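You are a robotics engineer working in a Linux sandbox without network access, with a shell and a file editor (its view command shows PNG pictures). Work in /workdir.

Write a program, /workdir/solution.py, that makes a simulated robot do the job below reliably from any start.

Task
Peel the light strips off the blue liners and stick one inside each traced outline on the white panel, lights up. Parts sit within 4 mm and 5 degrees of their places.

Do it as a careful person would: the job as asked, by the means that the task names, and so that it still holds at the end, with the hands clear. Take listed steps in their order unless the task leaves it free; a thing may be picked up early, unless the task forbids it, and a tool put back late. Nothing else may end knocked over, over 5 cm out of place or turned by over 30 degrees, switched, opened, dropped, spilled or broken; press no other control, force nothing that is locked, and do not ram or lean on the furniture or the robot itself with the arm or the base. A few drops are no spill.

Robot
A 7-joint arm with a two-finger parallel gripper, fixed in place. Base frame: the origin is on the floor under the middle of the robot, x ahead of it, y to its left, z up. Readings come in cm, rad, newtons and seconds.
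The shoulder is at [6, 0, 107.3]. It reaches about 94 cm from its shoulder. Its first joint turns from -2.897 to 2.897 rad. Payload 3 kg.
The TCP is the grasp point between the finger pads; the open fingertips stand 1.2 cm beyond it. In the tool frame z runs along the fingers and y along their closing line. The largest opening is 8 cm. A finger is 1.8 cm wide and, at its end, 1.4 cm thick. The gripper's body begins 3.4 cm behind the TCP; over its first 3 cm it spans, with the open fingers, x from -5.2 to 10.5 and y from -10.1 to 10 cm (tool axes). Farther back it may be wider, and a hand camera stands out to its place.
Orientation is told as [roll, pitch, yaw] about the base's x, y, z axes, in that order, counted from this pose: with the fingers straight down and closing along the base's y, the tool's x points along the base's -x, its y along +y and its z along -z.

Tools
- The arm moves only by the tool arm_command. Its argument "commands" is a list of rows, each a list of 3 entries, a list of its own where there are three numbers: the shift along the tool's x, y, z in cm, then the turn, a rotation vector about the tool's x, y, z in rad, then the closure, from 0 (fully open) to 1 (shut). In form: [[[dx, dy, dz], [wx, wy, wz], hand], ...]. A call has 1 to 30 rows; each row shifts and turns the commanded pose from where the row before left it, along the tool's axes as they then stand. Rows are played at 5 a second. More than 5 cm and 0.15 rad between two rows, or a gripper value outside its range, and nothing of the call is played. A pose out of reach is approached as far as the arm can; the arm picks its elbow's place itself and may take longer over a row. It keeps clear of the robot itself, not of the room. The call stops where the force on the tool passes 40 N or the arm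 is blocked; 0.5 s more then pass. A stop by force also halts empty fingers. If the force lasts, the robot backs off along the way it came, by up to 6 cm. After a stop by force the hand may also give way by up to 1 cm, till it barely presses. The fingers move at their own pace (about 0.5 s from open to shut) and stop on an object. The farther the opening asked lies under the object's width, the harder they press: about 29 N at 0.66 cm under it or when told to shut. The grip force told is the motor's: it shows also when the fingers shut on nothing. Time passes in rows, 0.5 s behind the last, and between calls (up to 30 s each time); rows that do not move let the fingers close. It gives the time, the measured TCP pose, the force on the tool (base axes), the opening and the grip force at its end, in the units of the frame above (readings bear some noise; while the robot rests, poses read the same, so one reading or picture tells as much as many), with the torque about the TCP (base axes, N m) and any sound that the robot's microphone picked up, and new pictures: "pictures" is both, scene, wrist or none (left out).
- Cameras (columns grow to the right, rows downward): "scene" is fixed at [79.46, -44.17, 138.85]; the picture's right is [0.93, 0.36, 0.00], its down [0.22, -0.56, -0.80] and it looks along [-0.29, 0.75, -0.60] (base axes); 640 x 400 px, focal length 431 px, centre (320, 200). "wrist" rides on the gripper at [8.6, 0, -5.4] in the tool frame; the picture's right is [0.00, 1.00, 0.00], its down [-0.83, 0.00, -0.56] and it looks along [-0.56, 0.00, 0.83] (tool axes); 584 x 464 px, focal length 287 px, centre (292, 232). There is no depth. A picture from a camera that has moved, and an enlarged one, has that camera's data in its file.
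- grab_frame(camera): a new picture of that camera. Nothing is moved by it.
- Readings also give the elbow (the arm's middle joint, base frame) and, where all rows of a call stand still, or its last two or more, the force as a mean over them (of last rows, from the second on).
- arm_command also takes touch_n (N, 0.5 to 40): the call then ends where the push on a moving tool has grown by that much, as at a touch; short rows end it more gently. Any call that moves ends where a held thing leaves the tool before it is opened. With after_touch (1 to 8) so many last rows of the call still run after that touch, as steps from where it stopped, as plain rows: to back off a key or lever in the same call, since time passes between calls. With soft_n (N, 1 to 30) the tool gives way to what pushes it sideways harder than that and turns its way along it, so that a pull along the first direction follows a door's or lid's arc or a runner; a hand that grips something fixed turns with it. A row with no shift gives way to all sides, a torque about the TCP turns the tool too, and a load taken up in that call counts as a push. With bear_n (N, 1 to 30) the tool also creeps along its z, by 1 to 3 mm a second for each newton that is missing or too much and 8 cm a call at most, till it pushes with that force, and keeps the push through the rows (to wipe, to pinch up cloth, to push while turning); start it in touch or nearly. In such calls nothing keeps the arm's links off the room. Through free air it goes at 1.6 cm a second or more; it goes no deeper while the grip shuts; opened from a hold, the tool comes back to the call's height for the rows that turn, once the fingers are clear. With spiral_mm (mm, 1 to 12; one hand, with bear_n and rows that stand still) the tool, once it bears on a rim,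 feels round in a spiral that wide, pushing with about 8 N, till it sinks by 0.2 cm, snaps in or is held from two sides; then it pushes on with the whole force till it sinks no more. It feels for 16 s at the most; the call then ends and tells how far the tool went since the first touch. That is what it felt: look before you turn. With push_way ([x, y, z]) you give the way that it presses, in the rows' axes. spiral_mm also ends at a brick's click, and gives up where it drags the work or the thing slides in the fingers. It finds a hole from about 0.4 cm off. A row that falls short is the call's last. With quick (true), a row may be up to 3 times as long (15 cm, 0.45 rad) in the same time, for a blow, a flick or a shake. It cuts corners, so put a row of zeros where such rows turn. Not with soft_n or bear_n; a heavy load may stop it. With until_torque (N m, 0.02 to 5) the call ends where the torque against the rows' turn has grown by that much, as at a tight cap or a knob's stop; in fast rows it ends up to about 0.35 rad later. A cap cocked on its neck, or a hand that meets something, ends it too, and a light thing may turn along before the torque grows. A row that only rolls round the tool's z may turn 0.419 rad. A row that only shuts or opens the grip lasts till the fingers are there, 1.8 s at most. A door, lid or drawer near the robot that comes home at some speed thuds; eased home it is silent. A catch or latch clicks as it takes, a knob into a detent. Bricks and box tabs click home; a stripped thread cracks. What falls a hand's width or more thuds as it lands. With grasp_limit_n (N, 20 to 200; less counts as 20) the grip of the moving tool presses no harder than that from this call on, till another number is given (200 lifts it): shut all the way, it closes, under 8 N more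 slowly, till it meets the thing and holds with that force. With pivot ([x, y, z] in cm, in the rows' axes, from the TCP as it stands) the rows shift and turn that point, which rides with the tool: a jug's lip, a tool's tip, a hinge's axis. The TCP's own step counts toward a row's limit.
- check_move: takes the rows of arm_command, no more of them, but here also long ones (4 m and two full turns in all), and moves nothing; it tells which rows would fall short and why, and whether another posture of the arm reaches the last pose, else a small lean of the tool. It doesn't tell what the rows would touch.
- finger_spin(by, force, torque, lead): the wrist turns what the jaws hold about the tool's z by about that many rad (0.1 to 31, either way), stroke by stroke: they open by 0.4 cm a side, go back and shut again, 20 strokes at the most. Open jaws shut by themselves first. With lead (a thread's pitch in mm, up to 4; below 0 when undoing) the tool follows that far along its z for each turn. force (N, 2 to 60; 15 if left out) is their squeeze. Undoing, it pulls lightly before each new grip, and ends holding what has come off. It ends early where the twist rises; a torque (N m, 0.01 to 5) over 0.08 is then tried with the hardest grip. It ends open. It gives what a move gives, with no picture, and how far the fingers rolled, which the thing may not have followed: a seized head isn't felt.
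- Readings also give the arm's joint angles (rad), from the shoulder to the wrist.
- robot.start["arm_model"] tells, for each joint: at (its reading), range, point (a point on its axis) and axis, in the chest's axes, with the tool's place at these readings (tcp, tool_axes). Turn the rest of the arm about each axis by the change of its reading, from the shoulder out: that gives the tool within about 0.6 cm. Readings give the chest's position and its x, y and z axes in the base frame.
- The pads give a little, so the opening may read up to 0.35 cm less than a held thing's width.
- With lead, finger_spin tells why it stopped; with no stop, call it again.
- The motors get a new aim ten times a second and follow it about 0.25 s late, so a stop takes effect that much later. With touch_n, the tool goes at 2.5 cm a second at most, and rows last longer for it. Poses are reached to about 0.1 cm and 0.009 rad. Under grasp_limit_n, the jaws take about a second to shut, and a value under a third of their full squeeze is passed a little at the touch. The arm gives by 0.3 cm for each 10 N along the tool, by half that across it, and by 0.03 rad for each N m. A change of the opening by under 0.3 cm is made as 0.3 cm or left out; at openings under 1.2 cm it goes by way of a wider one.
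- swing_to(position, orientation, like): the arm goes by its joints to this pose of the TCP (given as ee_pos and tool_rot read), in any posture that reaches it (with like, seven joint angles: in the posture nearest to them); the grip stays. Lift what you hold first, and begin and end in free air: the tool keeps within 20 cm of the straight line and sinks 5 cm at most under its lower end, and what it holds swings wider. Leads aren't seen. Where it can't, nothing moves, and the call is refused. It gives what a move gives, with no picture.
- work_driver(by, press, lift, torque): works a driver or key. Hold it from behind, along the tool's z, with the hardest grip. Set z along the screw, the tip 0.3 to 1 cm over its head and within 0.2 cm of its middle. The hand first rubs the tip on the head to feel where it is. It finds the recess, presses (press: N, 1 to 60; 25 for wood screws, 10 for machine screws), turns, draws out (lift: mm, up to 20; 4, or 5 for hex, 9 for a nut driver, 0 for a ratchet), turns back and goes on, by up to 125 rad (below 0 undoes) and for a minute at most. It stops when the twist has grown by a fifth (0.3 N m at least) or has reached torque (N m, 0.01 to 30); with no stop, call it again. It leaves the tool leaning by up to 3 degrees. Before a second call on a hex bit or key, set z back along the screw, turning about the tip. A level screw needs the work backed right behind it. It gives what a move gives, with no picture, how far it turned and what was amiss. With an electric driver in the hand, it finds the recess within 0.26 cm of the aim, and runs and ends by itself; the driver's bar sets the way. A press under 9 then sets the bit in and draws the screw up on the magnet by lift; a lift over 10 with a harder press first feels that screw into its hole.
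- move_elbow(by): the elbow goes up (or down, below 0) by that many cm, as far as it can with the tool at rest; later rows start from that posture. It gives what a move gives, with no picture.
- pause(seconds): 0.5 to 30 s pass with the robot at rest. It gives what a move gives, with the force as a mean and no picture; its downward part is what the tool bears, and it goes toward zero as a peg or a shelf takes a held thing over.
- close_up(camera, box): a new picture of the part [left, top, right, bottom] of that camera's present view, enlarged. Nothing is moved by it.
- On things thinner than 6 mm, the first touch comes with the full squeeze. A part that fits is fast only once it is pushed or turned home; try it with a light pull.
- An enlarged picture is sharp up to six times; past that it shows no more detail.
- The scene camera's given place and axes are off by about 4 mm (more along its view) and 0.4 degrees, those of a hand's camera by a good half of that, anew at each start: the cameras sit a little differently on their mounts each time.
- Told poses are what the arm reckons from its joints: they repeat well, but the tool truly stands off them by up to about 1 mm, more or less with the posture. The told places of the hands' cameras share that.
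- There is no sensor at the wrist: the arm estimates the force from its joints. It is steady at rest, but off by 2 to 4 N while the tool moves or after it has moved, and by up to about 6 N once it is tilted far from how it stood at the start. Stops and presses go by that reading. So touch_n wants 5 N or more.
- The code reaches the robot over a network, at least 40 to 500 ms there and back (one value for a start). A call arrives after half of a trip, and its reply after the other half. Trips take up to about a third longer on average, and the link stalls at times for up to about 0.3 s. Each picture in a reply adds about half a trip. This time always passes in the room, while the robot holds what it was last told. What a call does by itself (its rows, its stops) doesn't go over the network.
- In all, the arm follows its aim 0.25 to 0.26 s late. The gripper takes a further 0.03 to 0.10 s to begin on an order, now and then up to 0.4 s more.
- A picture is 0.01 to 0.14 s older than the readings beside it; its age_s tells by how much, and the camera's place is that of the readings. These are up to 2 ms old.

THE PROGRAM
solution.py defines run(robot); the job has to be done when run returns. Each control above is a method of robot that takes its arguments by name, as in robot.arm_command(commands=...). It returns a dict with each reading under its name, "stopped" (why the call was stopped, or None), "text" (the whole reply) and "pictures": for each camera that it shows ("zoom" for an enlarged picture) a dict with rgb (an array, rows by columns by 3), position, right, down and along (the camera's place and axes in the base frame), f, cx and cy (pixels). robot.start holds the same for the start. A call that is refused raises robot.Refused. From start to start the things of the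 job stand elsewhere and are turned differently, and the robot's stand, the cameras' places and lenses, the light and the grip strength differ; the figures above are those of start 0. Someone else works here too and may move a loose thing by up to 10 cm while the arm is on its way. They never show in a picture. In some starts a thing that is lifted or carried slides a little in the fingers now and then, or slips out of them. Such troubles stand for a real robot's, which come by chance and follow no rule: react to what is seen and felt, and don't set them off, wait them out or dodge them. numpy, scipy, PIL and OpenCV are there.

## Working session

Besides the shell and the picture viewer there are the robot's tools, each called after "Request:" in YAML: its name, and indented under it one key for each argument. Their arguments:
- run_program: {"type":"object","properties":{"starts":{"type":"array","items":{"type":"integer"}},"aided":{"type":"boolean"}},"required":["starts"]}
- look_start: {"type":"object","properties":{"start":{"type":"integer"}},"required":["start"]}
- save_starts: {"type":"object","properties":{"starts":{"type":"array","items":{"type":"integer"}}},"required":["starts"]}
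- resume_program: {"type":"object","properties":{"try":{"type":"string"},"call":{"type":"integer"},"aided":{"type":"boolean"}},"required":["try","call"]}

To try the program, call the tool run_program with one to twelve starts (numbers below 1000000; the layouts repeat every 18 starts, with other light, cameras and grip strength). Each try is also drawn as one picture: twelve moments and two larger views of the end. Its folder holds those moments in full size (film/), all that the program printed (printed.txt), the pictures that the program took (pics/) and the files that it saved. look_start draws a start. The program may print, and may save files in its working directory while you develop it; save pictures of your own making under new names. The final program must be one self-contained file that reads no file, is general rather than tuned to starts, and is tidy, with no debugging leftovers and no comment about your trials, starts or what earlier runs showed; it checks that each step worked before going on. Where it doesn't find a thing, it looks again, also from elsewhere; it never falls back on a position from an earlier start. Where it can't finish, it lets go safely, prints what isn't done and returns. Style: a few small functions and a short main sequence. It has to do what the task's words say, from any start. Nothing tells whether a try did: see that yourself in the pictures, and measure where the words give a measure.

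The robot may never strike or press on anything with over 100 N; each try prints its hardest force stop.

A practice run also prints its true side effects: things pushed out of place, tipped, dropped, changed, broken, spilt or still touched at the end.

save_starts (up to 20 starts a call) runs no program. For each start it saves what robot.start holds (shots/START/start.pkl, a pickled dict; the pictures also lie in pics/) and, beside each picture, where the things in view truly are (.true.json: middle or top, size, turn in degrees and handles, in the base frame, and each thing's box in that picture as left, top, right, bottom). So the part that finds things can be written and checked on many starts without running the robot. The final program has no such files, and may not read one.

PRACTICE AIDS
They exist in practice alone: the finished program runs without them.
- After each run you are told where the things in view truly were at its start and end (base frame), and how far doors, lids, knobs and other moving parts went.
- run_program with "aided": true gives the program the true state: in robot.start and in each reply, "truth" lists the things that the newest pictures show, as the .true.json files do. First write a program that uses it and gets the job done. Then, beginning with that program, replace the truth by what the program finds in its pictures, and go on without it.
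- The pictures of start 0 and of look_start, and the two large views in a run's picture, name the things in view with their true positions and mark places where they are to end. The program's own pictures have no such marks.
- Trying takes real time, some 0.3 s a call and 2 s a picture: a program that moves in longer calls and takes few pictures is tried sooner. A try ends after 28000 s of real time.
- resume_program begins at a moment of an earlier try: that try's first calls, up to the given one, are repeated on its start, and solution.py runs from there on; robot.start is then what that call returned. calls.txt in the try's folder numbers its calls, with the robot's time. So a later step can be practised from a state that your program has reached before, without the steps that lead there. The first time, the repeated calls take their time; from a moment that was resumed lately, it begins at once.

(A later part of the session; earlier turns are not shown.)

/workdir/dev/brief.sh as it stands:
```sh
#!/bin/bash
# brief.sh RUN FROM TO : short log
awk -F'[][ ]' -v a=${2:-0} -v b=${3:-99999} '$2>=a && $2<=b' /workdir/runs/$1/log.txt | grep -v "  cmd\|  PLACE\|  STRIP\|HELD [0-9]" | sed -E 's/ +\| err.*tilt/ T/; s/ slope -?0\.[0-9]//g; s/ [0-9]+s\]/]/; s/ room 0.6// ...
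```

Request:
run_program:
  starts: [75,80,85]
  aided: true

```text
start 75: the program ran to its end; ended at 1444 s after 1054 calls; force stops 0; side effects: none; picture: runs/031_start75/film.png
truly, at the start (base frame, cm): long light strip middle [15.9, 57.1, 74.8], turned -70.0 degrees; long light strip middle [48.2, 16.7, 74.8], turned 8.0 degrees; long light strip middle [24.5, 45.8, 74.8], turned 45.0 degrees; long light strip middle [36.4, 33.9, 74.8], turned 45.0 degrees; long light strip middle [33.4, 36.2, 74.8], turned -139.0 degrees; long light strip middle [68.5, 18.2, 74.5], turned 72.0 degrees; long light strip middle [30.5, 39.8, 74.8], turned 45.0 degrees; long light strip middle [40.0, 27.9, 74.8], turned 170.0 degrees; long light strip middle [27.5, 42.8, 74.8], turned 45.0 degrees; short light strip middle [8.1, 55.5, 74.5], turned -85.0 degrees; short light strip middle [48.8, 25.9, 74.8], turned -146.0 degrees; short light strip middle [22.6, 48.4, 74.8], turned -149.0 degrees; underline light strip middle [64.5, 23.5, 74.8], turned 45.0 degrees
truly, at the end (base frame, cm): long light strip middle [31.0, 68.4, 75.5], turned -119.0 degrees; long light strip middle [40.7, 58.7, 75.5], turned 30.0 degrees; long light strip middle [45.3, 54.0, 75.5], turned 45.0 degrees; long light strip middle [58.8, 40.4, 75.5], turned 45.0 degrees; long light strip middle [52.0, 47.2, 75.5], turned 77.0 degrees; long light strip middle [37.5, 61.9, 75.5], turned 61.0 degrees; long light strip middle [55.3, 44.0, 75.5], turned 45.0 degrees; long light strip middle [34.1, 65.2, 75.5], turned -151.0 degrees; long light strip middle [48.8, 50.4, 75.5], turned 45.0 degrees; short light strip middle [64.9, 41.5, 75.5], turned -44.0 degrees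; short light strip middle [57.8, 34.5, 75.5], turned -45.0 degrees; short light strip middle [61.4, 38.0, 75.5], turned 135.0 degrees; underline light strip middle [39.5, 45.8, 75.5], turned -45.0 degrees
the fingers did not find the strip; looking again
stopped in row 3: the held thing left the tool; the commanded pose is now the measured one; looking again
stopped in row 1: the held thing left the tool; the commanded pose is now the measured one; looking again
stopped in row 9: the held thing left the tool; the commanded pose is now the measured one; looking again
13 of 13 outlines hold their strips.

start 80: the program ran to its end; ended at 1214 s after 921 calls; force stops 0; side effects: none; picture: runs/031_start80/film.png
truly, at the start (base frame, cm): long light strip middle [19.4, 49.9, 74.5], turned -47.0 degrees; long light strip middle [49.4, 13.8, 74.8], turned 45.0 degrees; long light strip middle [31.6, 31.6, 74.8], turned 45.0 degrees; long light strip middle [27.7, 35.6, 74.8], turned 49.0 degrees; long light strip middle [25.7, 37.6, 74.8], turned 45.0 degrees; long light strip middle [56.1, 3.7, 74.8], turned 104.0 degrees; long light strip middle [37.5, 25.7, 74.8], turned 45.0 degrees; long light strip middle [46.5, 16.8, 74.8], turned 45.0 degrees; long light strip middle [34.6, 28.6, 74.8], turned 45.0 degrees; short light strip middle [15.1, 46.2, 74.5], turned 110.0 degrees; short light strip middle [52.4, 10.8, 74.8], turned 45.0 degrees; short light strip middle [23.8, 27.7, 74.5], turned 133.0 degrees; underline light strip middle [78.1, 5.4, 74.7], turned 101.0 degrees; lettering leaflet middle [76.0, 49.9, 87.3], turned -55.0 degrees
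truly, at the end (base frame, cm): long light strip middle [38.1, 54.3, 75.5], turned -119.0 degrees; long light strip middle [55.9, 36.4, 75.5], turned 45.0 degrees; long light strip middle [59.2, 33.0, 75.5], turned 77.0 degrees; long light strip middle [52.4, 40.0, 75.5], turned 45.0 degrees; long light strip middle [47.7, 44.5, 75.5], turned 29.0 degrees; long light strip middle [44.4, 47.8, 75.5], turned 61.0 degrees; long light strip middle [66.0, 26.3, 75.5], turned -135.0 degrees; long light strip middle [41.2, 51.1, 75.5], turned 29.0 degrees; long light strip middle [62.3, 29.8, 75.5], turned 45.0 degrees; short light strip middle [71.9, 27.4, 75.5], turned 135.0 degrees; short light strip middle [65.0, 20.4, 75.5], turned -45.0 degrees; short light strip middle [68.5, 23.9, 75.5], turned 135.0 degrees; underline light strip middle [46.6, 31.6, 75.5], turned 135.0 degrees; lettering leaflet middle [76.0, 49.9, 87.3], turned -55.0 degrees
the strip came down on something; looking again
13 of 13 outlines hold their strips.

start 85: the program ran to its end; ended at 1734 s after 1263 calls; force stops 0; side effects: none; picture: runs/031_start85/film.png
truly, at the start (base frame, cm): long light strip middle [52.4, 25.8, 74.8], turned -45.0 degrees; long light strip middle [49.7, -15.2, 74.8], turned 0.0 degrees; long light strip middle [49.7, 10.0, 74.8], turned 0.0 degrees; long light strip middle [49.7, -6.8, 74.8], turned 0.0 degrees; long light strip middle [49.7, 18.4, 74.8], turned 0.0 degrees; long light strip middle [47.3, -35.2, 74.8], turned 97.0 degrees; long light strip middle [49.7, 1.6, 74.8], turned 0.0 degrees; long light strip middle [49.7, -11.0, 74.8], turned 0.0 degrees; long light strip middle [49.7, 5.8, 74.8], turned 0.0 degrees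; short light strip middle [49.7, 14.2, 74.8], turned 0.0 degrees; short light strip middle [42.1, -22.6, 74.5], turned 83.0 degrees; short light strip middle [49.7, -2.6, 74.8], turned 0.0 degrees; underline light strip middle [70.3, -33.7, 74.8], turned 18.0 degrees
truly, at the end (base frame, cm): long light strip middle [70.1, -13.0, 75.5], turned 0.0 degrees; long light strip middle [70.1, 1.2, 75.5], turned 0.0 degrees; long light strip middle [70.2, 17.0, 75.5], turned -16.0 degrees; long light strip middle [70.1, 12.2, 75.5], turned -164.0 degrees; long light strip middle [70.2, 21.5, 75.5], turned 16.0 degrees; long light strip middle [70.3, -18.0, 75.5], turned -180.0 degrees; long light strip middle [70.2, -8.4, 75.5], turned -148.0 degrees; long light strip middle [70.3, -3.9, 75.5], turned 0.0 degrees; long light strip middle [70.3, 7.7, 75.5], turned 164.0 degrees; short light strip middle [70.3, -21.4, 75.5], turned 90.0 degrees; short light strip middle [75.2, -21.5, 75.5], turned 90.0 degrees; short light strip middle [65.3, -21.4, 75.5], turned 90.0 degrees; underline light strip middle [60.4, -0.5, 75.5], turned 90.0 degrees
the strip came down on something; looking again
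the strip came down on something; looking again
another strip lies in the way; looking again
another strip lies in the way; looking again
another strip lies in the way; looking again
another strip lies in the way; looking again
13 of 13 outlines hold their strips.
```

```bash
cd /workdir && for r in $(cd runs; ls -d 031_start*); do python3 dev/score.py $r; n=$(grep SCRAMBLED runs/$r/log.txt | sed -E 's/^\[([0-9]+).*/\1/'); bash dev/brief.sh $r $n 99999 110 | grep "PRINT\|SEARCH\|None\|PUSH\|ROLLED" | awk '{printf "%s | ", $0} END {print ""}' | cut -c1-1800; done
```

```text
031_start75 OK  n=13 origin -4.5,60.4 bias [0.02 0.02] worst 0.14 cm (#11) 1.0 deg z [75.5]
[339] SEARCH for [17, 7, 7, 7, 3, 3] | [396] SEARCH ended [7] ['3[35.7 40.7 75.2] -99.4', '17[23.1 47.2 75.2] 41.6'] | [426] PRINT the fingers did not find the strip; looking again | [428] SEARCH for [7, 7, 3] | [439] SEARCH ended [] ['3[35.7 40.7 75.2] -99.4', '17[23.1 47.2 75.2] 41.6', '7[41.5 58.3 75.9] -178.2', '7[27 | [578] SEARCH for [3] | [589] SEARCH ended [] ['3[35.7 40.7 75.2] -99.4', '7[32.6 47.2 75.2] -44.2', '17[40.7 29.5 75.2] 135.4', '7[17 | [649] ROLLED | [666] ROLLED | [677] PRINT stopped in row 3: the held thing left the tool; the commanded pose is now the measured one; lookin | [679] SEARCH for [7] | [684] SEARCH ended [] ['3[35.7 40.7 75.2] -99.4 T 90'] | [722] ROLLED | [781] PRINT stopped in row 1: the held thing left the tool; the commanded pose is now the measured one; lookin | [783] SEARCH for [3] | [788] SEARCH ended [] ['7[32.6 47.2 75.2] -44.2', '17[40.7 29.5 75.2] 135.4', '3[18.1 52.5 75.2] -46.1'] | [798] PRINT stopped in row 9: the held thing left the tool; the commanded pose is now the measured one; lookin | [800] SEARCH for [3] | [805] SEARCH ended [] ['7[32.6 47.2 75.2] -44.2',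 '17[40.7 29.5 75.2] 135.4', '3[18.1 52.5 75.2] -46.1'] | [844] ROLLED | [861] ROLLED | [891] INSPECT None None misfit None map 12 expected 7[32.6 47.2 75.2] -44.2 | [891] SEARCH for [7] | [895] SEARCH ended [] ['17[40.7 29.5 75.2] 135.4 T 86'] | [911] ROLLED | [928] ROLLED | [945] ROLLED | [984] ROLLED | [1001] ROLLED | [1018] ROLLED | [1054] PRINT 13 of 13 outlines hold their strips. | 
031_start80 OK  n=13 origin 10.5,55.4 bias [0.01 0.05] worst 0.15 cm (#12) 0.3 deg z [75.5]
[303] SEARCH for [17, 7, 7, 7, 3, 3] | [359] SEARCH ended [7] ['3[20.4 38.5 75.2] -137.9', '7[46.9 31.2 75.9] -0.9'] | [450] PRINT the strip came down on something; looking again | [450] SEARCH for [7] | [459] SEARCH ended [] ['3[20.4 38.5 75.2] -137.9', '7[46.9 31.2 75.9] -0.9', '7[38.9 24.3 75.2] 135.0', '7[51. | [576] ROLLED | [593] ROLLED | [632] ROLLED | [649] ROLLED | [704] ROLLED | [721] ROLLED | [784] ROLLED | [823] ROLLED | [840] ROLLED | [921] PRINT 13 of 13 outlines hold their strips. | 
031_start85 OK  n=13 origin 0.5,60.4 bias [-0.01  0.02] worst 0.14 cm (#2) 0.3 deg z [75.5]
[303] SEARCH for [17, 7, 7, 7, 3, 3] | [361] SEARCH ended [7, 7] ['3[48.1 -0.0 75.3] -50.3', '3[62.0 4.4 75.9] 86.4', '7[ 58.3 -16.7 75.9] 57.2'] | [411] PRINT the strip came down on something; looking again | [411] SEARCH for [7, 3] | [429] SEARCH ended [] ['3[48.1 -0.0 75.3] -50.3', '7[ 58.3 -16.7 75.9] 57.2', '3[67.7 14.8 75.9] -149.0', '7[6 | [436] INSPECT None None misfit None map 12 expected 3[67.7 14.8 75.9] -149.0 | [436] SEARCH for [3] | [449] SEARCH ended [] ['3[48.1 -0.0 75.3] -50.3', '7[ 58.3 -16.7 75.9] 57.2', '7[61.5 7.3 75.9] 87.1', '3[67.8 | [456] INSPECT None None misfit None map 12 expected 3[67.8 14.8 75.9] -149.3 | [456] SEARCH for [3] | [475] SEARCH ended [] ['3[48.1 -0.0 75.3] -50.3', '7[ 58.3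 -16.7 75.9] 57.2', '7[61.5 7.3 75.9] 87.1'] | [522] PRINT the strip came down on something; looking again | [522] SEARCH for [3] | [537] SEARCH ended [] ['3[48.1 -0.0 75.3] -50.3', '7[ 58.3 -16.7 75.9] 57.2', '7[61.5 7.3 75.9] 87.1', '7[49.7 | [544] INSPECT None None misfit None map 12 expected 3[68.7 13.2 75.9] -149.1 | [544] SEARCH for [3] | [560] SEARCH ended [] ['3[48.1 -0.0 75.3] -50.3', '7[ 58.3 -16.7 75.9] 57.2', '7[61.5 7.3 75.9] 87.1', '7[49.7 | [621] PRINT another strip lies in the way; looking again | [628] INSPECT None None misfit None map 13 expected 7[62.7 7.2 75.5] -93.4 | [650] PRINT another strip lies in the way; looking again | [657] INSPECT None None misfit None map 13 expected 7[62.8 7.2 75.6] 86.7 | [679] PRINT another strip lies in the way; looking again | [686] INSPECT None None misfit None map 13 expected 7[62.8 7.2 75.7 ] 86.7 | [708] PRINT another strip lies in the way; looking again | [715] INSPECT None None misfit None map 13 expected 7[62.8 7.2 75.7] 86.6 | [730] ROLLED | [747] ROLLED | [764] ROLLED | [781] ROLLED | [897] ROLLED |
```

```bash
cd /workdir && cp dev/core.py solution.py && cp dev/core.py dev/core_v6.py && python3 -m py_compile solution.py && grep -n -i "truth\|open(\|pickle\|start [0-9]\|trial\|debug\|layout" solution.py; awk 'length>120' solution.py | wc -l; md5sum solution.py; cat dev/score.py; ls runs/031_start75
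```

```text
0
a9eb26f28e7bb6af71e2cedacf7aaebb  solution.py
import sys, pickle, numpy as np
np.set_printoptions(suppress=True, precision=2, linewidth=200)
PAT=[(11,-22,9.8,105.9),(11,-17.4,9.8,74.1),(11,-12.8,9.8,105.9),(11,-8.2,9.8,74.1),(11,-1.7,9.8,90),(11,3.3,9.8,90),(11,7.9,9.8,122.3),(11,12.5,9.8,90),(11,17.5,9.8,90),(5,21,4.9,0),(5,21,9.8,0),(5,21,14.7,0),(28,0,0,0)]
def score(T):
    """T: rows of (length, x, y, z, yaw)"""
    T=np.array(T,float); U=T[T[:,0]==28][0]
    yaw=-45 if abs((U[4]+45+90)%180-90)<20 else -90
    e1=np.array([np.cos(np.radians(yaw)),np.sin(np.radians(yaw))]); e2=np.array([-e1[1],e1[0]])
    u,v=T[:,1:3]@e1,T[:,1:3]@e2
    u0,v0=np.round((U[1:3]@e1-0.5)/5)*5+0.5,np.round((U[1:3]@e2-0.4)/5)*5+0.4
    out=[]
    for L,pu,pv,a in PAT:
        d=np.c_[u-u0-pu,v-v0-pv]; n=np.linalg.norm(d,axis=1)+100*(T[:,0]!=L); i=n.argmin()
        out.append([*d[i],n[i],(T[i,4]-yaw-a+90)%180-90,T[i,3]])
    o=np.array(out)
    ok=o[:,2].max()<0.4 and np.abs(o[:,3]).max()<5 and (o[:,4]==75.5).all()
    return f"{'OK ' if ok else 'BAD'} n={len(T)} origin {u0:.1f},{v0:.1f} bias {o[:,:2].mean(0)} worst {o[:,2].max():.2f} cm (#{o[:,2].argmax()}) {np.abs(o[:,3]).max():.1f} deg z {sorted(set(o[:,4].tolist()))}"
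if __name__=="__main__":
  for run in sys.argv[1:]:
    P=pickle.load(open(f"/workdir/runs/{run}/pics.pkl","rb")); T={}
    for p in P[-3:]:
        for t in p['truth'] or []:
            if 'strip' in t['name']: T[tuple(np.round(t['centre'][:2]))]=[t['size'][0],*t['centre'],t['yaw']]
    try: print(run,score(list(T.values())))
    except Exception as e: print(run,'?',e)
calls.txt
film
film.png
log.txt
pics
pics.pkl
places.pkl
printed.txt
solution.py
```

Request:
run_program:
  starts: [108,109,110,111,112,113,114,115,116]

```text
start 108: the program ran to its end; ended at 600 s after 408 calls; force stops 0; side effects: none; picture: runs/032_start108/film.png
truly, at the start (base frame, cm): long light strip middle [29.8, 47.6, 74.8], turned 45.0 degrees; long light strip middle [57.3, 23.8, 74.8], turned 52.0 degrees; long light strip middle [25.9, 54.4, 74.7], turned 132.0 degrees; long light strip middle [39.7, 37.5, 74.8], turned 45.0 degrees; long light strip middle [49.1, 27.6, 74.8], turned 78.0 degrees; long light strip middle [57.1, 9.5, 74.5], turned -37.0 degrees; long light strip middle [45.5, 21.1, 74.5], turned -49.0 degrees; long light strip middle [61.1, 15.6, 74.8], turned -76.0 degrees; long light strip middle [35.6, 38.8, 74.8], turned -132.0 degrees; short light strip middle [23.5, 46.7, 74.7], turned -127.0 degrees; short light strip middle [81.2, 25.2, 74.5], turned 30.0 degrees; short light strip middle [73.7, 16.9, 74.7], turned -31.0 degrees; underline light strip middle [87.0, 14.9, 74.7], turned 71.0 degrees
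truly, at the end (base frame, cm): long light strip middle [66.3, 40.2, 75.5], turned 77.0 degrees; long light strip middle [73.0, 33.4, 75.5], turned 45.0 degrees; long light strip middle [69.5, 36.9, 75.5], turned 45.0 degrees; long light strip middle [48.3, 58.1, 75.5], turned 30.0 degrees; long light strip middle [54.8, 51.5, 75.5], turned 29.0 degrees; long light strip middle [63.1, 43.4, 75.5], turned 45.0 degrees; long light strip middle [59.5, 47.0, 75.5], turned 45.0 degrees; long light strip middle [51.5, 54.9, 75.5], turned -119.0 degrees; long light strip middle [45.1, 61.5, 75.5], turned -119.0 degrees; short light strip middle [72.1, 27.5, 75.5], turned 135.0 degrees; short light strip middle [75.5, 30.9, 75.5], turned -45.0 degrees; short light strip middle [78.9, 34.4, 75.5], turned -45.0 degrees; underline light strip middle [53.6, 38.8, 75.5], turned 135.0 degrees
the strip's lights are not seen between the fingers; looking again
13 of 13 outlines hold their strips.

start 109: the program ran to its end; ended at 449 s after 353 calls; force stops 0; side effects: none; picture: runs/032_start109/film.png
truly, at the start (base frame, cm): long light strip middle [21.3, 52.9, 74.7], turned 103.0 degrees; long light strip middle [45.9, 17.3, 74.8], turned 45.0 degrees; long light strip middle [28.1, 35.1, 74.8], turned 45.0 degrees; long light strip middle [40.0, 23.3, 74.8], turned 45.0 degrees; long light strip middle [10.0, 46.8, 74.5], turned 79.0 degrees; long light strip middle [47.2, 6.1, 74.7], turned -32.0 degrees; long light strip middle [34.0, 29.2, 74.8], turned 45.0 degrees; long light strip middle [69.7, 5.9, 74.5], turned 42.0 degrees; long light strip middle [31.0, 32.2, 74.8], turned 45.0 degrees; short light strip middle [25.1, 38.1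, 74.8], turned 45.0 degrees; short light strip middle [51.2, 16.3, 74.8], turned -128.0 degrees; short light strip middle [37.0, 26.2, 74.8], turned 45.0 degrees; underline light strip middle [68.0, 12.9, 74.8], turned 45.0 degrees
truly, at the end (base frame, cm): long light strip middle [62.3, 29.9, 75.5], turned 45.0 degrees; long light strip middle [48.8, 43.5, 75.5], turned 45.0 degrees; long light strip middle [34.4, 57.8, 75.5], turned 61.0 degrees; long light strip middle [44.2, 48.0, 75.5], turned 29.0 degrees; long light strip middle [58.9, 33.5, 75.5], turned 45.0 degrees; long light strip middle [52.3, 39.8, 75.5], turned 45.0 degrees; long light strip middle [41.0, 51.2, 75.5], turned 61.0 degrees; long light strip middle [55.6, 36.6, 75.5], turned 77.0 degrees; long light strip middle [37.8, 54.5, 75.5], turned 29.0 degrees; short light strip middle [68.4, 30.9, 75.5], turned -45.0 degrees; short light strip middle [64.8, 27.3, 75.5], turned 135.0 degrees; short light strip middle [61.4, 23.9, 75.5], turned -45.0 degrees; underline light strip middle [43.1, 35.3, 75.5], turned -45.0 degrees
13 of 13 outlines hold their strips.

start 110: the program ran to its end; ended at 482 s after 379 calls; force stops 0; side effects: none; picture: runs/032_start110/film.png
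truly, at the start (base frame, cm): long light strip middle [14.6, 43.7, 74.7], turned -71.0 degrees; long light strip middle [49.4, 13.8, 74.8], turned 45.0 degrees; long light strip middle [31.6, 31.6, 74.8], turned 45.0 degrees; long light strip middle [29.3, 34.6, 74.8], turned 39.0 degrees; long light strip middle [25.7, 37.5, 74.8], turned 45.0 degrees; long light strip middle [60.3, 3.8, 74.7], turned 55.0 degrees; long light strip middle [39.2, 27.6, 74.8], turned 45.0 degrees; long light strip middle [46.5, 16.8, 74.8], turned 45.0 degrees; long light strip middle [34.6, 28.6, 74.8], turned 45.0 degrees; short light strip middle [24.0, 44.4, 74.8], turned 167.0 degrees; short light strip middle [69.2, 13.0, 74.5], turned -132.0 degrees; short light strip middle [47.7, 6.6, 74.8], turned -110.0 degrees; underline light strip middle [79.0, 5.3, 74.7], turned 79.0 degrees; lettering leaflet middle [77.1, 44.6, 87.3], turned -43.0 degrees
truly, at the end (base frame, cm): long light strip middle [62.4, 29.8, 75.5], turned -135.0 degrees; long light strip middle [59.0, 33.1, 75.5], turned 77.0 degrees; long light strip middle [41.3, 51.0, 75.5], turned 29.0 degrees; long light strip middle [47.8, 44.5, 75.5], turned 29.0 degrees; long light strip middle [38.0, 54.3, 75.5], turned 61.0 degrees; long light strip middle [55.8, 36.5, 75.5], turned 45.0 degrees; long light strip middle [65.9, 26.3, 75.5], turned 45.0 degrees; long light strip middle [52.3, 39.9, 75.5], turned 45.0 degrees; long light strip middle [44.5, 47.8, 75.5], turned 61.0 degrees; short light strip middle [71.9, 27.4, 75.5], turned 135.0 degrees; short light strip middle [64.9, 20.3, 75.5], turned -45.0 degrees; short light strip middle [68.4, 23.8, 75.5], turned 135.0 degrees; underline light strip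 middle [46.6, 31.7, 75.5], turned 135.0 degrees; lettering leaflet middle [77.1, 44.6, 87.3], turned -43.0 degrees
stopped in row 11: the held thing left the tool; the commanded pose is now the measured one; looking again
13 of 13 outlines hold their strips.

start 111: the program ran to its end; ended at 542 s after 371 calls; force stops 0; side effects: none; picture: runs/032_start111/film.png
truly, at the start (base frame, cm): long light strip middle [15.9, 57.1, 74.8], turned -70.0 degrees; long light strip middle [48.2, 16.7, 74.8], turned 8.0 degrees; long light strip middle [24.5, 45.7, 74.8], turned 45.0 degrees; long light strip middle [36.4, 33.9, 74.8], turned 45.0 degrees; long light strip middle [33.4, 36.2, 74.8], turned -139.0 degrees; long light strip middle [68.5, 18.2, 74.5], turned 72.0 degrees; long light strip middle [30.5, 39.8, 74.8], turned 45.0 degrees; long light strip middle [40.0, 27.9, 74.8], turned 170.0 degrees; long light strip middle [27.5, 42.8, 74.8], turned 45.0 degrees; short light strip middle [8.1, 55.5, 74.5], turned -85.0 degrees; short light strip middle [48.8, 25.9, 74.8], turned -146.0 degrees; short light strip middle [22.6, 48.4, 74.8], turned -149.0 degrees; underline light strip middle [64.5, 23.5, 74.8], turned 45.0 degrees
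truly, at the end (base frame, cm): long light strip middle [30.9, 68.5, 75.5], turned -119.0 degrees; long light strip middle [45.3, 54.1, 75.5], turned 45.0 degrees; long light strip middle [58.8, 40.5, 75.5], turned 45.0 degrees; long light strip middle [52.0, 47.3, 75.5], turned 77.0 degrees; long light strip middle [40.7, 58.7, 75.5], turned -151.0 degrees; long light strip middle [48.8, 50.5, 75.5], turned 45.0 degrees; long light strip middle [37.4, 61.9, 75.5], turned 61.0 degrees; long light strip middle [55.3, 44.0, 75.5], turned -135.0 degrees; long light strip middle [34.2, 65.1, 75.5], turned 29.0 degrees; short light strip middle [64.8, 41.5, 75.5], turned -45.0 degrees; short light strip middle [61.3, 38.0, 75.5], turned 134.0 degrees; short light strip middle [57.8, 34.6, 75.5], turned 135.0 degrees; underline light strip middle [39.4, 46.0, 75.5], turned 135.0 degrees
13 of 13 outlines hold their strips.

start 112: the program ran to its end; ended at 590 s after 430 calls; force stops 0; side effects: none; picture: runs/032_start112/film.png
truly, at the start (base frame, cm): long light strip middle [19.3, 51.3, 74.7], turned 130.0 degrees; long light strip middle [56.9, 9.3, 74.5], turned 49.0 degrees; long light strip middle [31.6, 38.7, 74.8], turned 45.0 degrees; long light strip middle [43.5, 26.8, 74.8], turned 45.0 degrees; long light strip middle [25.7, 44.6, 74.8], turned 45.0 degrees; long light strip middle [50.9, 20.1, 74.8], turned 16.0 degrees; long light strip middle [39.6, 19.1, 74.5], turned -37.0 degrees; long light strip middle [46.5, 23.8, 74.8], turned 45.0 degrees; long light strip middle [33.8, 31.1, 74.8], turned 25.0 degrees; short light strip middle [25.4, 39.9, 74.8], turned 28.0 degrees; short light strip middle [66.4, 16.7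, 74.7], turned -172.0 degrees; short light strip middle [40.5, 29.8, 74.8], turned 45.0 degrees; underline light strip middle [71.6, 16.4, 74.8], turned 45.0 degrees
truly, at the end (base frame, cm): long light strip middle [37.9, 61.4, 75.5], turned 61.0 degrees; long light strip middle [59.2, 40.2, 75.5], turned 77.0 degrees; long light strip middle [41.3, 58.0, 75.5], turned 29.0 degrees; long light strip middle [47.7, 51.6, 75.5], turned 30.0 degrees; long light strip middle [62.4, 37.0, 75.5], turned 46.0 degrees; long light strip middle [52.2, 47.0, 75.5], turned 45.0 degrees; long light strip middle [65.9, 33.4, 75.5], turned 45.0 degrees; long light strip middle [55.9, 43.4, 75.5], turned 45.0 degrees; long light strip middle [44.4, 54.8, 75.5], turned 61.0 degrees; short light strip middle [68.4, 30.8, 75.5], turned -45.0 degrees; short light strip middle [64.9, 27.5, 75.5], turned 135.0 degrees; short light strip middle [71.9, 34.4, 75.5], turned -45.0 degrees; underline light strip middle [46.6, 38.8, 75.5], turned -45.0 degrees
stopped in row 11: the held thing left the tool; the commanded pose is now the measured one; looking again
13 of 13 outlines hold their strips.

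start 113: the program ran to its end; ended at 486 s after 376 calls; force stops 0; side effects: none; picture: runs/032_start113/film.png
truly, at the start (base frame, cm): long light strip middle [9.7, 50.1, 74.5], turned -116.0 degrees; long light strip middle [42.4, 20.9, 74.8], turned 45.0 degrees; long light strip middle [20.6, 31.0, 74.5], turned 138.0 degrees; long light strip middle [32.5, 26.7, 74.8], turned -7.0 degrees; long light strip middle [18.6, 44.6, 74.8], turned 45.0 degrees; long light strip middle [48.3, 14.9, 74.8], turned 45.0 degrees; long light strip middle [30.3, 34.2, 74.8], turned -137.0 degrees; long light strip middle [39.4, 23.8, 74.8], turned 45.0 degrees; long light strip middle [27.5, 35.7, 74.8], turned 45.0 degrees; short light strip middle [18.7, 39.8, 74.8], turned -118.0 degrees; short light strip middle [59.4, 17.5, 74.6], turned 28.0 degrees; short light strip middle [53.6, 13.9, 74.7], turned 157.0 degrees; underline light strip middle [69.7, 10.9, 74.7], turned -168.0 degrees
truly, at the end (base frame, cm): long light strip middle [31.0, 61.3, 75.5], turned -119.0 degrees; long light strip middle [37.4, 54.9, 75.5], turned 61.0 degrees; long light strip middle [34.2, 58.0, 75.5], turned 29.0 degrees; long light strip middle [52.0, 40.3, 75.5], turned 77.0 degrees; long light strip middle [40.7, 51.6, 75.5], turned 29.0 degrees; long light strip middle [45.2, 47.0, 75.5], turned 45.0 degrees; long light strip middle [55.2, 37.0, 75.5], turned -135.0 degrees; long light strip middle [48.8, 43.5, 75.5], turned 45.0 degrees; long light strip middle [58.9, 33.4, 75.5], turned 45.0 degrees; short light strip middle [61.3, 30.9, 75.5], turned 135.0 degrees; short light strip middle [57.9, 27.4, 75.5], turned 135.0 degrees; short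 light strip middle [64.8, 34.4, 75.5], turned 136.0 degrees; underline light strip middle [39.5, 38.9, 75.5], turned 135.0 degrees
13 of 13 outlines hold their strips.

start 114: the program ran to its end; ended at 534 s after 337 calls; force stops 0; side effects: none; picture: runs/032_start114/film.png
truly, at the start (base frame, cm): long light strip middle [10.7, 41.2, 74.5], turned -49.0 degrees; long light strip middle [48.6, 3.3, 74.5], turned -50.0 degrees; long light strip middle [28.1, 35.1, 74.8], turned 45.0 degrees; long light strip middle [39.9, 23.3, 74.8], turned 45.0 degrees; long light strip middle [13.3, 51.2, 74.5], turned 45.0 degrees; long light strip middle [53.3, 10.9, 74.8], turned 46.0 degrees; long light strip middle [34.0, 29.2, 74.8], turned 45.0 degrees; long light strip middle [24.2, 36.3, 74.8], turned 51.0 degrees; long light strip middle [31.0, 32.2, 74.8], turned 45.0 degrees; short light strip middle [16.3, 49.1, 74.5], turned -112.0 degrees; short light strip middle [36.4, 14.8, 74.5], turned -30.0 degrees; short light strip middle [50.6, 16.7, 74.8], turned 110.0 degrees; underline light strip middle [73.9, 16.3, 74.8], turned 29.0 degrees
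truly, at the end (base frame, cm): long light strip middle [58.8, 33.3, 75.5], turned -135.0 degrees; long light strip middle [52.4, 39.9, 75.5], turned 45.0 degrees; long light strip middle [34.4, 57.8, 75.5], turned 61.0 degrees; long light strip middle [48.8, 43.5, 75.5], turned 45.0 degrees; long light strip middle [62.4, 29.9, 75.5], turned 45.0 degrees; long light strip middle [55.5, 36.6, 75.5], turned 77.0 degrees; long light strip middle [44.2, 48.0, 75.5], turned 29.0 degrees; long light strip middle [37.8, 54.5, 75.5], turned 29.0 degrees; long light strip middle [41.0, 51.3, 75.5], turned 61.0 degrees; short light strip middle [61.4, 23.8, 75.5], turned 135.0 degrees; short light strip middle [64.8, 27.3, 75.5], turned -45.0 degrees; short light strip middle [68.3, 30.9, 75.5], turned 135.0 degrees; underline light strip middle [43.1, 35.2, 75.5], turned -45.0 degrees
13 of 13 outlines hold their strips.

start 115: the program ran to its end; ended at 572 s after 426 calls; force stops 0; side effects: none; picture: runs/032_start115/film.png
truly, at the start (base frame, cm): long light strip middle [25.4, 61.2, 74.5], turned -96.0 degrees; long light strip middle [53.3, 25.9, 74.8], turned -154.0 degrees; long light strip middle [38.7, 45.8, 74.8], turned 45.0 degrees; long light strip middle [50.6, 33.9, 74.8], turned 45.0 degrees; long light strip middle [35.4, 55.4, 74.8], turned 101.0 degrees; long light strip middle [62.4, 22.0, 74.8], turned 45.0 degrees; long light strip middle [44.6, 39.8, 74.8], turned 45.0 degrees; long light strip middle [68.1, 18.4, 74.7], turned -151.0 degrees; long light strip middle [41.6, 42.8, 74.8], turned 45.0 degrees; short light strip middle [31.8, 45.0, 74.8], turned -119.0 degrees; short light strip middle [59.5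, 25.0, 74.8], turned 45.0 degrees; short light strip middle [47.6, 36.8, 74.8], turned 45.0 degrees; underline light strip middle [84.6, 22.3, 74.7], turned -155.0 degrees
truly, at the end (base frame, cm): long light strip middle [45.1, 68.3, 75.5], turned -119.0 degrees; long light strip middle [62.9, 50.5, 75.5], turned -135.0 degrees; long light strip middle [48.2, 65.1, 75.5], turned 29.0 degrees; long light strip middle [59.3, 54.0, 75.5], turned 45.0 degrees; long light strip middle [72.9, 40.5, 75.5], turned 45.0 degrees; long light strip middle [66.1, 47.2, 75.5], turned 77.0 degrees; long light strip middle [54.7, 58.6, 75.5], turned 29.0 degrees; long light strip middle [69.4, 44.0, 75.5], turned -134.0 degrees; long light strip middle [51.5, 61.9, 75.5], turned 61.0 degrees; short light strip middle [71.9, 34.6, 75.5], turned 135.0 degrees; short light strip middle [78.9, 41.4, 75.5], turned -45.0 degrees; short light strip middle [75.4, 38.1, 75.5], turned -45.0 degrees; underline light strip middle [53.6, 45.9, 75.5], turned 135.0 degrees
13 of 13 outlines hold their strips.

start 116: the program ran to its end; ended at 538 s after 419 calls; force stops 0; side effects: none; picture: runs/032_start116/film.png
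truly, at the start (base frame, cm): long light strip middle [19.4, 49.9, 74.5], turned -47.0 degrees; long light strip middle [49.4, 13.8, 74.8], turned 45.0 degrees; long light strip middle [31.6, 31.6, 74.8], turned 45.0 degrees; long light strip middle [27.7, 35.6, 74.8], turned 49.0 degrees; long light strip middle [25.7, 37.5, 74.8], turned 45.0 degrees; long light strip middle [56.1, 3.7, 74.8], turned 104.0 degrees; long light strip middle [37.5, 25.7, 74.8], turned 45.0 degrees; long light strip middle [46.5, 16.8, 74.8], turned 45.0 degrees; long light strip middle [34.6, 28.6, 74.8], turned 45.0 degrees; short light strip middle [15.1, 46.2, 74.5], turned 110.0 degrees; short light strip middle [52.4, 10.8, 74.8], turned 45.0 degrees; short light strip middle [23.8, 27.7, 74.5], turned 132.0 degrees; underline light strip middle [78.1, 5.4, 74.7], turned 101.0 degrees
truly, at the end (base frame, cm): long light strip middle [38.0, 54.2, 75.5], turned -119.0 degrees; long light strip middle [55.9, 36.4, 75.5], turned 45.0 degrees; long light strip middle [41.2, 51.0, 75.5], turned 29.0 degrees; long light strip middle [65.9, 26.3, 75.5], turned 45.0 degrees; long light strip middle [62.4, 29.9, 75.5], turned -135.0 degrees; long light strip middle [59.2, 33.2, 75.5], turned 77.0 degrees; long light strip middle [47.7, 44.6, 75.5], turned 29.0 degrees; long light strip middle [52.4, 40.0, 75.5], turned 45.0 degrees; long light strip middle [44.5, 47.8, 75.5], turned 61.0 degrees; short light strip middle [64.8, 20.4, 75.5], turned -45.0 degrees; short light strip middle [68.4, 23.9, 75.5], turned -45.0 degrees; short light strip middle [72.0, 27.4, 75.5], turned 135.0 degrees; underline light strip middle [46.6, 31.7, 75.5], turned 135.0 degrees
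another strip lies in the way; looking again
the strip has slipped out; looking again
13 of 13 outlines hold their strips.
```

Request:
run_program:
  starts: [117,118,119,120,121,122,123,124,125]

```text
start 117: the program ran to its end; ended at 424 s after 345 calls; force stops 0; side effects: none; picture: runs/033_start117/film.png
truly, at the start (base frame, cm): long light strip middle [25.5, 48.1, 74.5], turned -2.0 degrees; long light strip middle [61.1, 11.7, 74.8], turned -136.0 degrees; long light strip middle [33.5, 33.1, 74.6], turned -49.0 degrees; long light strip middle [54.1, 23.3, 74.8], turned 45.0 degrees; long light strip middle [38.7, 38.7, 74.8], turned -163.0 degrees; long light strip middle [65.1, 4.9, 74.8], turned 6.0 degrees; long light strip middle [48.2, 29.2, 74.8], turned 45.0 degrees; long light strip middle [57.1, 20.3, 74.8], turned 45.0 degrees; long light strip middle [45.2, 32.2, 74.8], turned 45.0 degrees; short light strip middle [43.5, 21.7, 74.5], turned -29.0 degrees; short light strip middle [76.7, 12.1, 74.7], turned -148.0 degrees; short light strip middle [36.2, 47.0, 74.8], turned 175.0 degrees; underline light strip middle [91.9, 11.9, 74.7], turned 132.0 degrees
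truly, at the end (base frame, cm): long light strip middle [48.6, 57.8, 75.5], turned 61.0 degrees; long light strip middle [66.5, 39.9, 75.5], turned -136.0 degrees; long light strip middle [76.6, 29.9, 75.5], turned -135.0 degrees; long light strip middle [58.4, 48.0, 75.5], turned 29.0 degrees; long light strip middle [73.1, 33.4, 75.5], turned -135.0 degrees; long light strip middle [69.7, 36.6, 75.5], turned 77.0 degrees; long light strip middle [55.0, 51.3, 75.5], turned 61.0 degrees; long light strip middle [63.0, 43.4, 75.5], turned 45.0 degrees; long light strip middle [51.8, 54.5, 75.5], turned 29.0 degrees; short light strip middle [82.6, 30.9, 75.5], turned -45.0 degrees; short light strip middle [75.7, 23.9, 75.5], turned 135.0 degrees; short light strip middle [79.1, 27.4, 75.5], turned 135.0 degrees; underline light strip middle [57.2, 35.2, 75.5], turned 135.0 degrees
13 of 13 outlines hold their strips.

start 118: the program ran to its end; ended at 538 s after 368 calls; force stops 0; side effects: none; picture: runs/033_start118/film.png
truly, at the start (base frame, cm): long light strip middle [22.3, 59.4, 74.5], turned 38.0 degrees; long light strip middle [67.7, 16.6, 74.8], turned 44.0 degrees; long light strip middle [38.7, 45.7, 74.8], turned 45.0 degrees; long light strip middle [50.6, 33.9, 74.8], turned 45.0 degrees; long light strip middle [30.0, 43.3, 74.5], turned 130.0 degrees; long light strip middle [59.5, 20.9, 74.8], turned 60.0 degrees; long light strip middle [26.3, 53.3, 74.8], turned 34.0 degrees; long light strip middle [53.5, 30.9, 74.8], turned 45.0 degrees; long light strip middle [40.0, 33.2, 74.5], turned -44.0 degrees; short light strip middle [33.8, 48.1, 74.8], turned -126.0 degrees; short light strip middle [63.8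, 17.6, 74.7], turned 36.0 degrees; short light strip middle [47.6, 36.8, 74.8], turned 45.0 degrees; underline light strip middle [86.4, 26.9, 74.8], turned 72.0 degrees
truly, at the end (base frame, cm): long light strip middle [69.5, 43.9, 75.5], turned 45.0 degrees; long light strip middle [73.0, 40.4, 75.5], turned 45.0 degrees; long light strip middle [45.0, 68.4, 75.5], turned 61.0 degrees; long light strip middle [51.6, 61.9, 75.5], turned 61.0 degrees; long light strip middle [66.2, 47.3, 75.5], turned 77.0 degrees; long light strip middle [63.0, 50.5, 75.5], turned 45.0 degrees; long light strip middle [48.3, 65.2, 75.5], turned 29.0 degrees; long light strip middle [54.9, 58.7, 75.5], turned 29.0 degrees; long light strip middle [59.4, 54.1, 75.5], turned 45.0 degrees; short light strip middle [72.1, 34.6, 75.5], turned 134.0 degrees; short light strip middle [78.9, 41.4, 75.5], turned -45.0 degrees; short light strip middle [75.5, 38.0, 75.5], turned -45.0 degrees; underline light strip middle [53.7, 45.8, 75.5], turned 135.0 degrees
13 of 13 outlines hold their strips.

start 119: the program ran to its end; ended at 429 s after 336 calls; force stops 0; side effects: none; picture: runs/033_start119/film.png
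truly, at the start (base frame, cm): long light strip middle [21.4, 58.1, 74.5], turned 15.0 degrees; long light strip middle [82.5, 13.9, 74.5], turned -91.0 degrees; long light strip middle [34.0, 49.9, 74.8], turned -74.0 degrees; long light strip middle [48.2, 32.2, 74.8], turned -129.0 degrees; long light strip middle [21.2, 43.7, 74.5], turned -44.0 degrees; long light strip middle [59.4, 13.4, 74.8], turned -91.0 degrees; long light strip middle [41.1, 36.3, 74.8], turned 45.0 degrees; long light strip middle [50.0, 27.4, 74.8], turned 45.0 degrees; long light strip middle [38.1, 39.2, 74.8], turned 45.0 degrees; short light strip middle [27.6, 47.4, 74.8], turned -26.0 degrees; short light strip middle [58.2, 24.3, 74.8], turned -61.0 degrees; short light strip middle [44.1, 34.4, 74.8], turned 61.0 degrees; underline light strip middle [75.1, 19.9, 74.8], turned 45.0 degrees
truly, at the end (base frame, cm): long light strip middle [41.5, 64.8, 75.5], turned 61.0 degrees; long light strip middle [59.4, 47.0, 75.5], turned -135.0 degrees; long light strip middle [69.4, 36.9, 75.5], turned -135.0 degrees; long light strip middle [65.9, 40.4, 75.5], turned -135.0 degrees; long light strip middle [48.0, 58.3, 75.5], turned -119.0 degrees; long light strip middle [55.9, 50.5, 75.5], turned -135.0 degrees; long light strip middle [62.6, 43.7, 75.5], turned 77.0 degrees; long light strip middle [51.3, 55.0, 75.5], turned 29.0 degrees; long light strip middle [44.8, 61.5, 75.5], turned 30.0 degrees; short light strip middle [75.5, 37.9, 75.5], turned -45.0 degrees; short light strip middle [72.0, 34.4, 75.5], turned -45.0 degrees; short light strip middle [68.5, 31.0, 75.5], turned -45.0 degrees; underline light strip middle [50.2, 42.3, 75.5], turned -45.0 degrees
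13 of 13 outlines hold their strips.

start 120: the program ran to its end; ended at 578 s after 374 calls; force stops 0; side effects: none; picture: runs/033_start120/film.png
truly, at the start (base frame, cm): long light strip middle [28.2, 54.4, 74.7], turned 121.0 degrees; long light strip middle [63.5, 8.2, 74.5], turned 61.0 degrees; long light strip middle [38.0, 41.4, 74.8], turned 50.0 degrees; long light strip middle [50.6, 26.8, 74.8], turned 45.0 degrees; long light strip middle [32.9, 42.5, 74.8], turned -125.0 degrees; long light strip middle [59.9, 14.4, 74.8], turned -122.0 degrees; long light strip middle [57.8, 23.2, 74.8], turned 36.0 degrees; long light strip middle [53.5, 23.8, 74.8], turned 45.0 degrees; long light strip middle [41.6, 35.7, 74.8], turned 45.0 degrees; short light strip middle [21.1, 48.0, 74.5], turned 17.0 degrees; short light strip middle [41.3, 26.5, 74.8], turned 57.0 degrees; short light strip middle [50.3, 34.3, 74.8], turned -43.0 degrees; underline light strip middle [82.9, 19.5, 74.8], turned -145.0 degrees
truly, at the end (base frame, cm): long light strip middle [45.1, 61.2, 75.5], turned 61.0 degrees; long light strip middle [63.0, 43.4, 75.5], turned 45.0 degrees; long light strip middle [66.1, 40.2, 75.5], turned 77.0 degrees; long light strip middle [54.9, 51.5, 75.5], turned 29.0 degrees; long light strip middle [48.2, 57.9, 75.5], turned -151.0 degrees; long light strip middle [59.4, 46.9, 75.5], turned -135.0 degrees; long light strip middle [69.4, 36.8, 75.5], turned 45.0 degrees; long light strip middle [73.0, 33.3, 75.5], turned 45.0 degrees; long light strip middle [51.6, 54.8, 75.5], turned 61.0 degrees; short light strip middle [72.0, 27.5, 75.5], turned -45.0 degrees; short light strip middle [75.5,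 30.9, 75.5], turned -45.0 degrees; short light strip middle [78.9, 34.4, 75.5], turned -45.0 degrees; underline light strip middle [53.8, 38.8, 75.5], turned 135.0 degrees
13 of 13 outlines hold their strips.

start 121: the program ran to its end; ended at 512 s after 380 calls; force stops 0; side effects: none; picture: runs/033_start121/film.png
truly, at the start (base frame, cm): long light strip middle [52.4, 25.8, 74.8], turned -45.0 degrees; long light strip middle [49.7, -15.2, 74.8], turned 0.0 degrees; long light strip middle [49.7, 10.0, 74.8], turned 0.0 degrees; long light strip middle [49.7, -6.8, 74.8], turned 0.0 degrees; long light strip middle [49.7, 18.4, 74.8], turned 0.0 degrees; long light strip middle [47.3, -35.2, 74.8], turned 97.0 degrees; long light strip middle [49.7, 1.6, 74.8], turned 0.0 degrees; long light strip middle [49.7, -11.0, 74.8], turned 0.0 degrees; long light strip middle [49.7, 5.8, 74.8], turned 0.0 degrees; short light strip middle [49.7, 14.2, 74.8], turned 0.0 degrees; short light strip middle [42.1, -22.6, 74.5], turned 83.0 degrees; short light strip middle [49.7, -2.6, 74.8], turned 0.0 degrees; underline light strip middle [70.3, -33.7, 74.8], turned 18.0 degrees
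truly, at the end (base frame, cm): long light strip middle [70.3, -18.0, 75.5], turned 0.0 degrees; long light strip middle [70.3, -8.4, 75.5], turned 32.0 degrees; long light strip middle [70.3, 16.9, 75.5], turned -16.0 degrees; long light strip middle [70.3, 1.2, 75.5], turned 0.0 degrees; long light strip middle [70.2, 21.5, 75.5], turned 16.0 degrees; long light strip middle [70.1, -13.0, 75.5], turned -180.0 degrees; long light strip middle [70.3, 7.7, 75.5], turned -16.0 degrees; long light strip middle [70.2, -3.8, 75.5], turned 0.0 degrees; long light strip middle [70.3, 12.3, 75.5], turned 16.0 degrees; short light strip middle [65.2, -21.5, 75.5], turned -90.0 degrees; short light strip middle [75.2, -21.5, 75.5], turned 90.0 degrees; short light strip middle [70.2, -21.6, 75.5], turned -90.0 degrees; underline light strip middle [60.3, -0.5, 75.5], turned 90.0 degrees
stopped in row 4: the held thing left the tool; the commanded pose is now the measured one; looking again
13 of 13 outlines hold their strips.

start 122: the program ran to its end; ended at 606 s after 357 calls; force stops 0; side effects: none; picture: runs/033_start122/film.png
truly, at the start (base frame, cm): long light strip middle [25.3, 52.3, 74.8], turned 81.0 degrees; long light strip middle [56.0, 19.7, 74.8], turned 119.0 degrees; long light strip middle [38.7, 45.7, 74.8], turned 45.0 degrees; long light strip middle [50.6, 33.9, 74.8], turned 45.0 degrees; long light strip middle [27.1, 63.9, 74.7], turned -50.0 degrees; long light strip middle [67.9, 20.6, 74.5], turned 47.0 degrees; long light strip middle [41.8, 36.8, 74.8], turned 62.0 degrees; long light strip middle [53.5, 30.9, 74.8], turned 45.0 degrees; long light strip middle [41.6, 42.8, 74.8], turned 45.0 degrees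; short light strip middle [29.7, 43.3, 74.5], turned -33.0 degrees; short light strip middle [59.1, 28.8, 74.8], turned 53.0 degrees; short light strip middle [47.6, 36.8, 74.8], turned 45.0 degrees; underline light strip middle [82.5, 16.1, 74.5], turned 51.0 degrees
truly, at the end (base frame, cm): long light strip middle [51.5, 61.9, 75.5], turned 61.0 degrees; long light strip middle [62.9, 50.5, 75.5], turned -135.0 degrees; long light strip middle [48.4, 65.2, 75.5], turned 29.0 degrees; long light strip middle [54.8, 58.6, 75.5], turned 29.0 degrees; long light strip middle [45.1, 68.3, 75.5], turned -119.0 degrees; long light strip middle [72.8, 40.4, 75.5], turned 45.0 degrees; long light strip middle [66.1, 47.2, 75.5], turned 77.0 degrees; long light strip middle [59.5, 54.0, 75.5], turned 45.0 degrees; long light strip middle [69.4, 44.0, 75.5], turned 45.0 degrees; short light strip middle [78.9, 41.4, 75.5], turned 135.0 degrees; short light strip middle [72.0, 34.6, 75.5], turned -45.0 degrees; short light strip middle [75.4, 38.1, 75.5], turned -45.0 degrees; underline light strip middle [53.7, 45.9, 75.5], turned 135.0 degrees
stopped in row 2: the held thing left the tool; the commanded pose is now the measured one; looking again
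13 of 13 outlines hold their strips.

start 123: the program ran to its end; ended at 509 s after 403 calls; force stops 0; side effects: none; picture: runs/033_start123/film.png
truly, at the start (base frame, cm): long light strip middle [29.8, 40.5, 74.8], turned 45.0 degrees; long light strip middle [59.9, 6.4, 74.8], turned 74.0 degrees; long light strip middle [36.0, 31.5, 74.8], turned -94.0 degrees; long light strip middle [50.6, 19.7, 74.8], turned 45.0 degrees; long light strip middle [26.4, 31.7, 74.5], turned 136.0 degrees; long light strip middle [64.8, -2.0, 74.5], turned -89.0 degrees; long light strip middle [44.6, 25.7, 74.8], turned 45.0 degrees; long light strip middle [53.5, 16.8, 74.8], turned 45.0 degrees; long light strip middle [45.0, 20.7, 74.8], turned 42.0 degrees; short light strip middle [27.9, 49.3, 74.5], turned -103.0 degrees; short light strip middle [78.9, 0.2, 74.5], turned -102.0 degrees; short light strip middle [35.0, 22.3, 74.5], turned 134.0 degrees; underline light strip middle [80.1, 13.5, 74.8], turned 44.0 degrees
truly, at the end (base frame, cm): long light strip middle [45.0, 54.2, 75.5], turned 61.0 degrees; long light strip middle [66.1, 33.2, 75.5], turned 77.0 degrees; long light strip middle [48.3, 51.0, 75.5], turned -151.0 degrees; long light strip middle [54.8, 44.5, 75.5], turned 29.0 degrees; long light strip middle [69.5, 29.8, 75.5], turned 45.0 degrees; long light strip middle [73.0, 26.3, 75.5], turned 45.0 degrees; long light strip middle [51.5, 47.7, 75.5], turned 61.0 degrees; long light strip middle [59.4, 39.9, 75.5], turned 45.0 degrees; long light strip middle [63.0, 36.4, 75.5], turned 45.0 degrees; short light strip middle [72.0, 20.3, 75.5], turned 134.0 degrees; short light strip middle [75.5, 23.9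, 75.5], turned 135.0 degrees; short light strip middle [78.9, 27.3, 75.5], turned 135.0 degrees; underline light strip middle [53.7, 31.7, 75.5], turned -45.0 degrees
stopped in row 6: the held thing left the tool; the commanded pose is now the measured one; looking again
stopped in row 20: the held thing left the tool; the commanded pose is now the measured one; looking again
13 of 13 outlines hold their strips.

start 124: the program ran to its end; ended at 531 s after 410 calls; force stops 0; side effects: none; picture: runs/033_start124/film.png
truly, at the start (base frame, cm): long light strip middle [33.3, 51.1, 74.8], turned 45.0 degrees; long light strip middle [60.0, 24.4, 74.8], turned 45.0 degrees; long light strip middle [31.5, 55.0, 74.7], turned -135.0 degrees; long light strip middle [54.1, 30.3, 74.8], turned 45.0 degrees; long light strip middle [32.1, 40.0, 74.5], turned 140.0 degrees; long light strip middle [66.0, 18.5, 74.8], turned 45.0 degrees; long light strip middle [40.0, 44.3, 74.8], turned 46.0 degrees; long light strip middle [57.1, 27.4, 74.8], turned 45.0 degrees; long light strip middle [51.9, 36.5, 74.8], turned -175.0 degrees; short light strip middle [46.4, 45.1, 74.8], turned -119.0 degrees; short light strip middle [72.7, 13.3, 74.8], turned -43.0 degrees; short light strip middle [62.6, 20.4, 74.8], turned -120.0 degrees; underline light strip middle [86.3, 19.9, 74.8], turned -176.0 degrees
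truly, at the end (base frame, cm): long light strip middle [48.6, 64.9, 75.5], turned 61.0 degrees; long light strip middle [62.9, 50.5, 75.5], turned 45.0 degrees; long light strip middle [73.0, 40.5, 75.5], turned -135.0 degrees; long light strip middle [69.7, 43.7, 75.5], turned 77.0 degrees; long light strip middle [55.1, 58.4, 75.5], turned 61.0 degrees; long light strip middle [66.4, 47.1, 75.5], turned 45.0 degrees; long light strip middle [51.7, 61.7, 75.5], turned 29.0 degrees; long light strip middle [58.3, 55.2, 75.5], turned 29.0 degrees; long light strip middle [76.5, 36.9, 75.5], turned -135.0 degrees; short light strip middle [82.5, 37.8, 75.5], turned 135.0 degrees; short light strip middle [78.8, 34.5, 75.5], turned -45.0 degrees; short light strip middle [75.5, 31.0, 75.5], turned 135.0 degrees; underline light strip middle [57.2, 42.4, 75.5], turned 135.0 degrees
stopped in row 3: the held thing left the tool; the commanded pose is now the measured one; looking again
13 of 13 outlines hold their strips.

start 125: the program ran to its end; ended at 529 s after 407 calls; force stops 0; side effects: none; picture: runs/033_start125/film.png
truly, at the start (base frame, cm): long light strip middle [26.2, 44.1, 74.8], turned 45.0 degrees; long light strip middle [54.7, 15.6, 74.8], turned 74.0 degrees; long light strip middle [20.7, 50.3, 74.5], turned 58.0 degrees; long light strip middle [47.0, 23.3, 74.8], turned 45.0 degrees; long light strip middle [29.2, 41.1, 74.8], turned 45.0 degrees; long light strip middle [63.0, 10.1, 74.8], turned -108.0 degrees; long light strip middle [34.3, 32.5, 74.8], turned 50.0 degrees; long light strip middle [50.0, 20.3, 74.8], turned 45.0 degrees; long light strip middle [38.1, 32.2, 74.8], turned 45.0 degrees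; short light strip middle [35.0, 39.5, 74.8], turned -150.0 degrees; short light strip middle [75.7, 7.5, 74.7], turned 76.0 degrees; short light strip middle [44.1, 26.2, 74.8], turned 45.0 degrees; underline light strip middle [75.1, 12.9, 74.8], turned 45.0 degrees
truly, at the end (base frame, cm): long light strip middle [41.5, 57.7, 75.5], turned 61.0 degrees; long light strip middle [59.5, 39.8, 75.5], turned 45.0 degrees; long light strip middle [48.1, 51.3, 75.5], turned 61.0 degrees; long light strip middle [51.4, 48.1, 75.5], turned 29.0 degrees; long light strip middle [44.8, 54.6, 75.5], turned 29.0 degrees; long light strip middle [62.7, 36.6, 75.5], turned -103.0 degrees; long light strip middle [69.4, 29.8, 75.5], turned 45.0 degrees; long light strip middle [55.9, 43.4, 75.5], turned 45.0 degrees; long light strip middle [65.9, 33.3, 75.5], turned 45.0 degrees; short light strip middle [68.4, 23.8, 75.5], turned 135.0 degrees; short light strip middle [71.9, 27.3, 75.5], turned -46.0 degrees; short light strip middle [75.4, 30.8, 75.5], turned 135.0 degrees; underline light strip middle [50.2, 35.1, 75.5], turned -45.0 degrees
another strip lies in the way; looking again
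13 of 13 outlines hold their strips.
```

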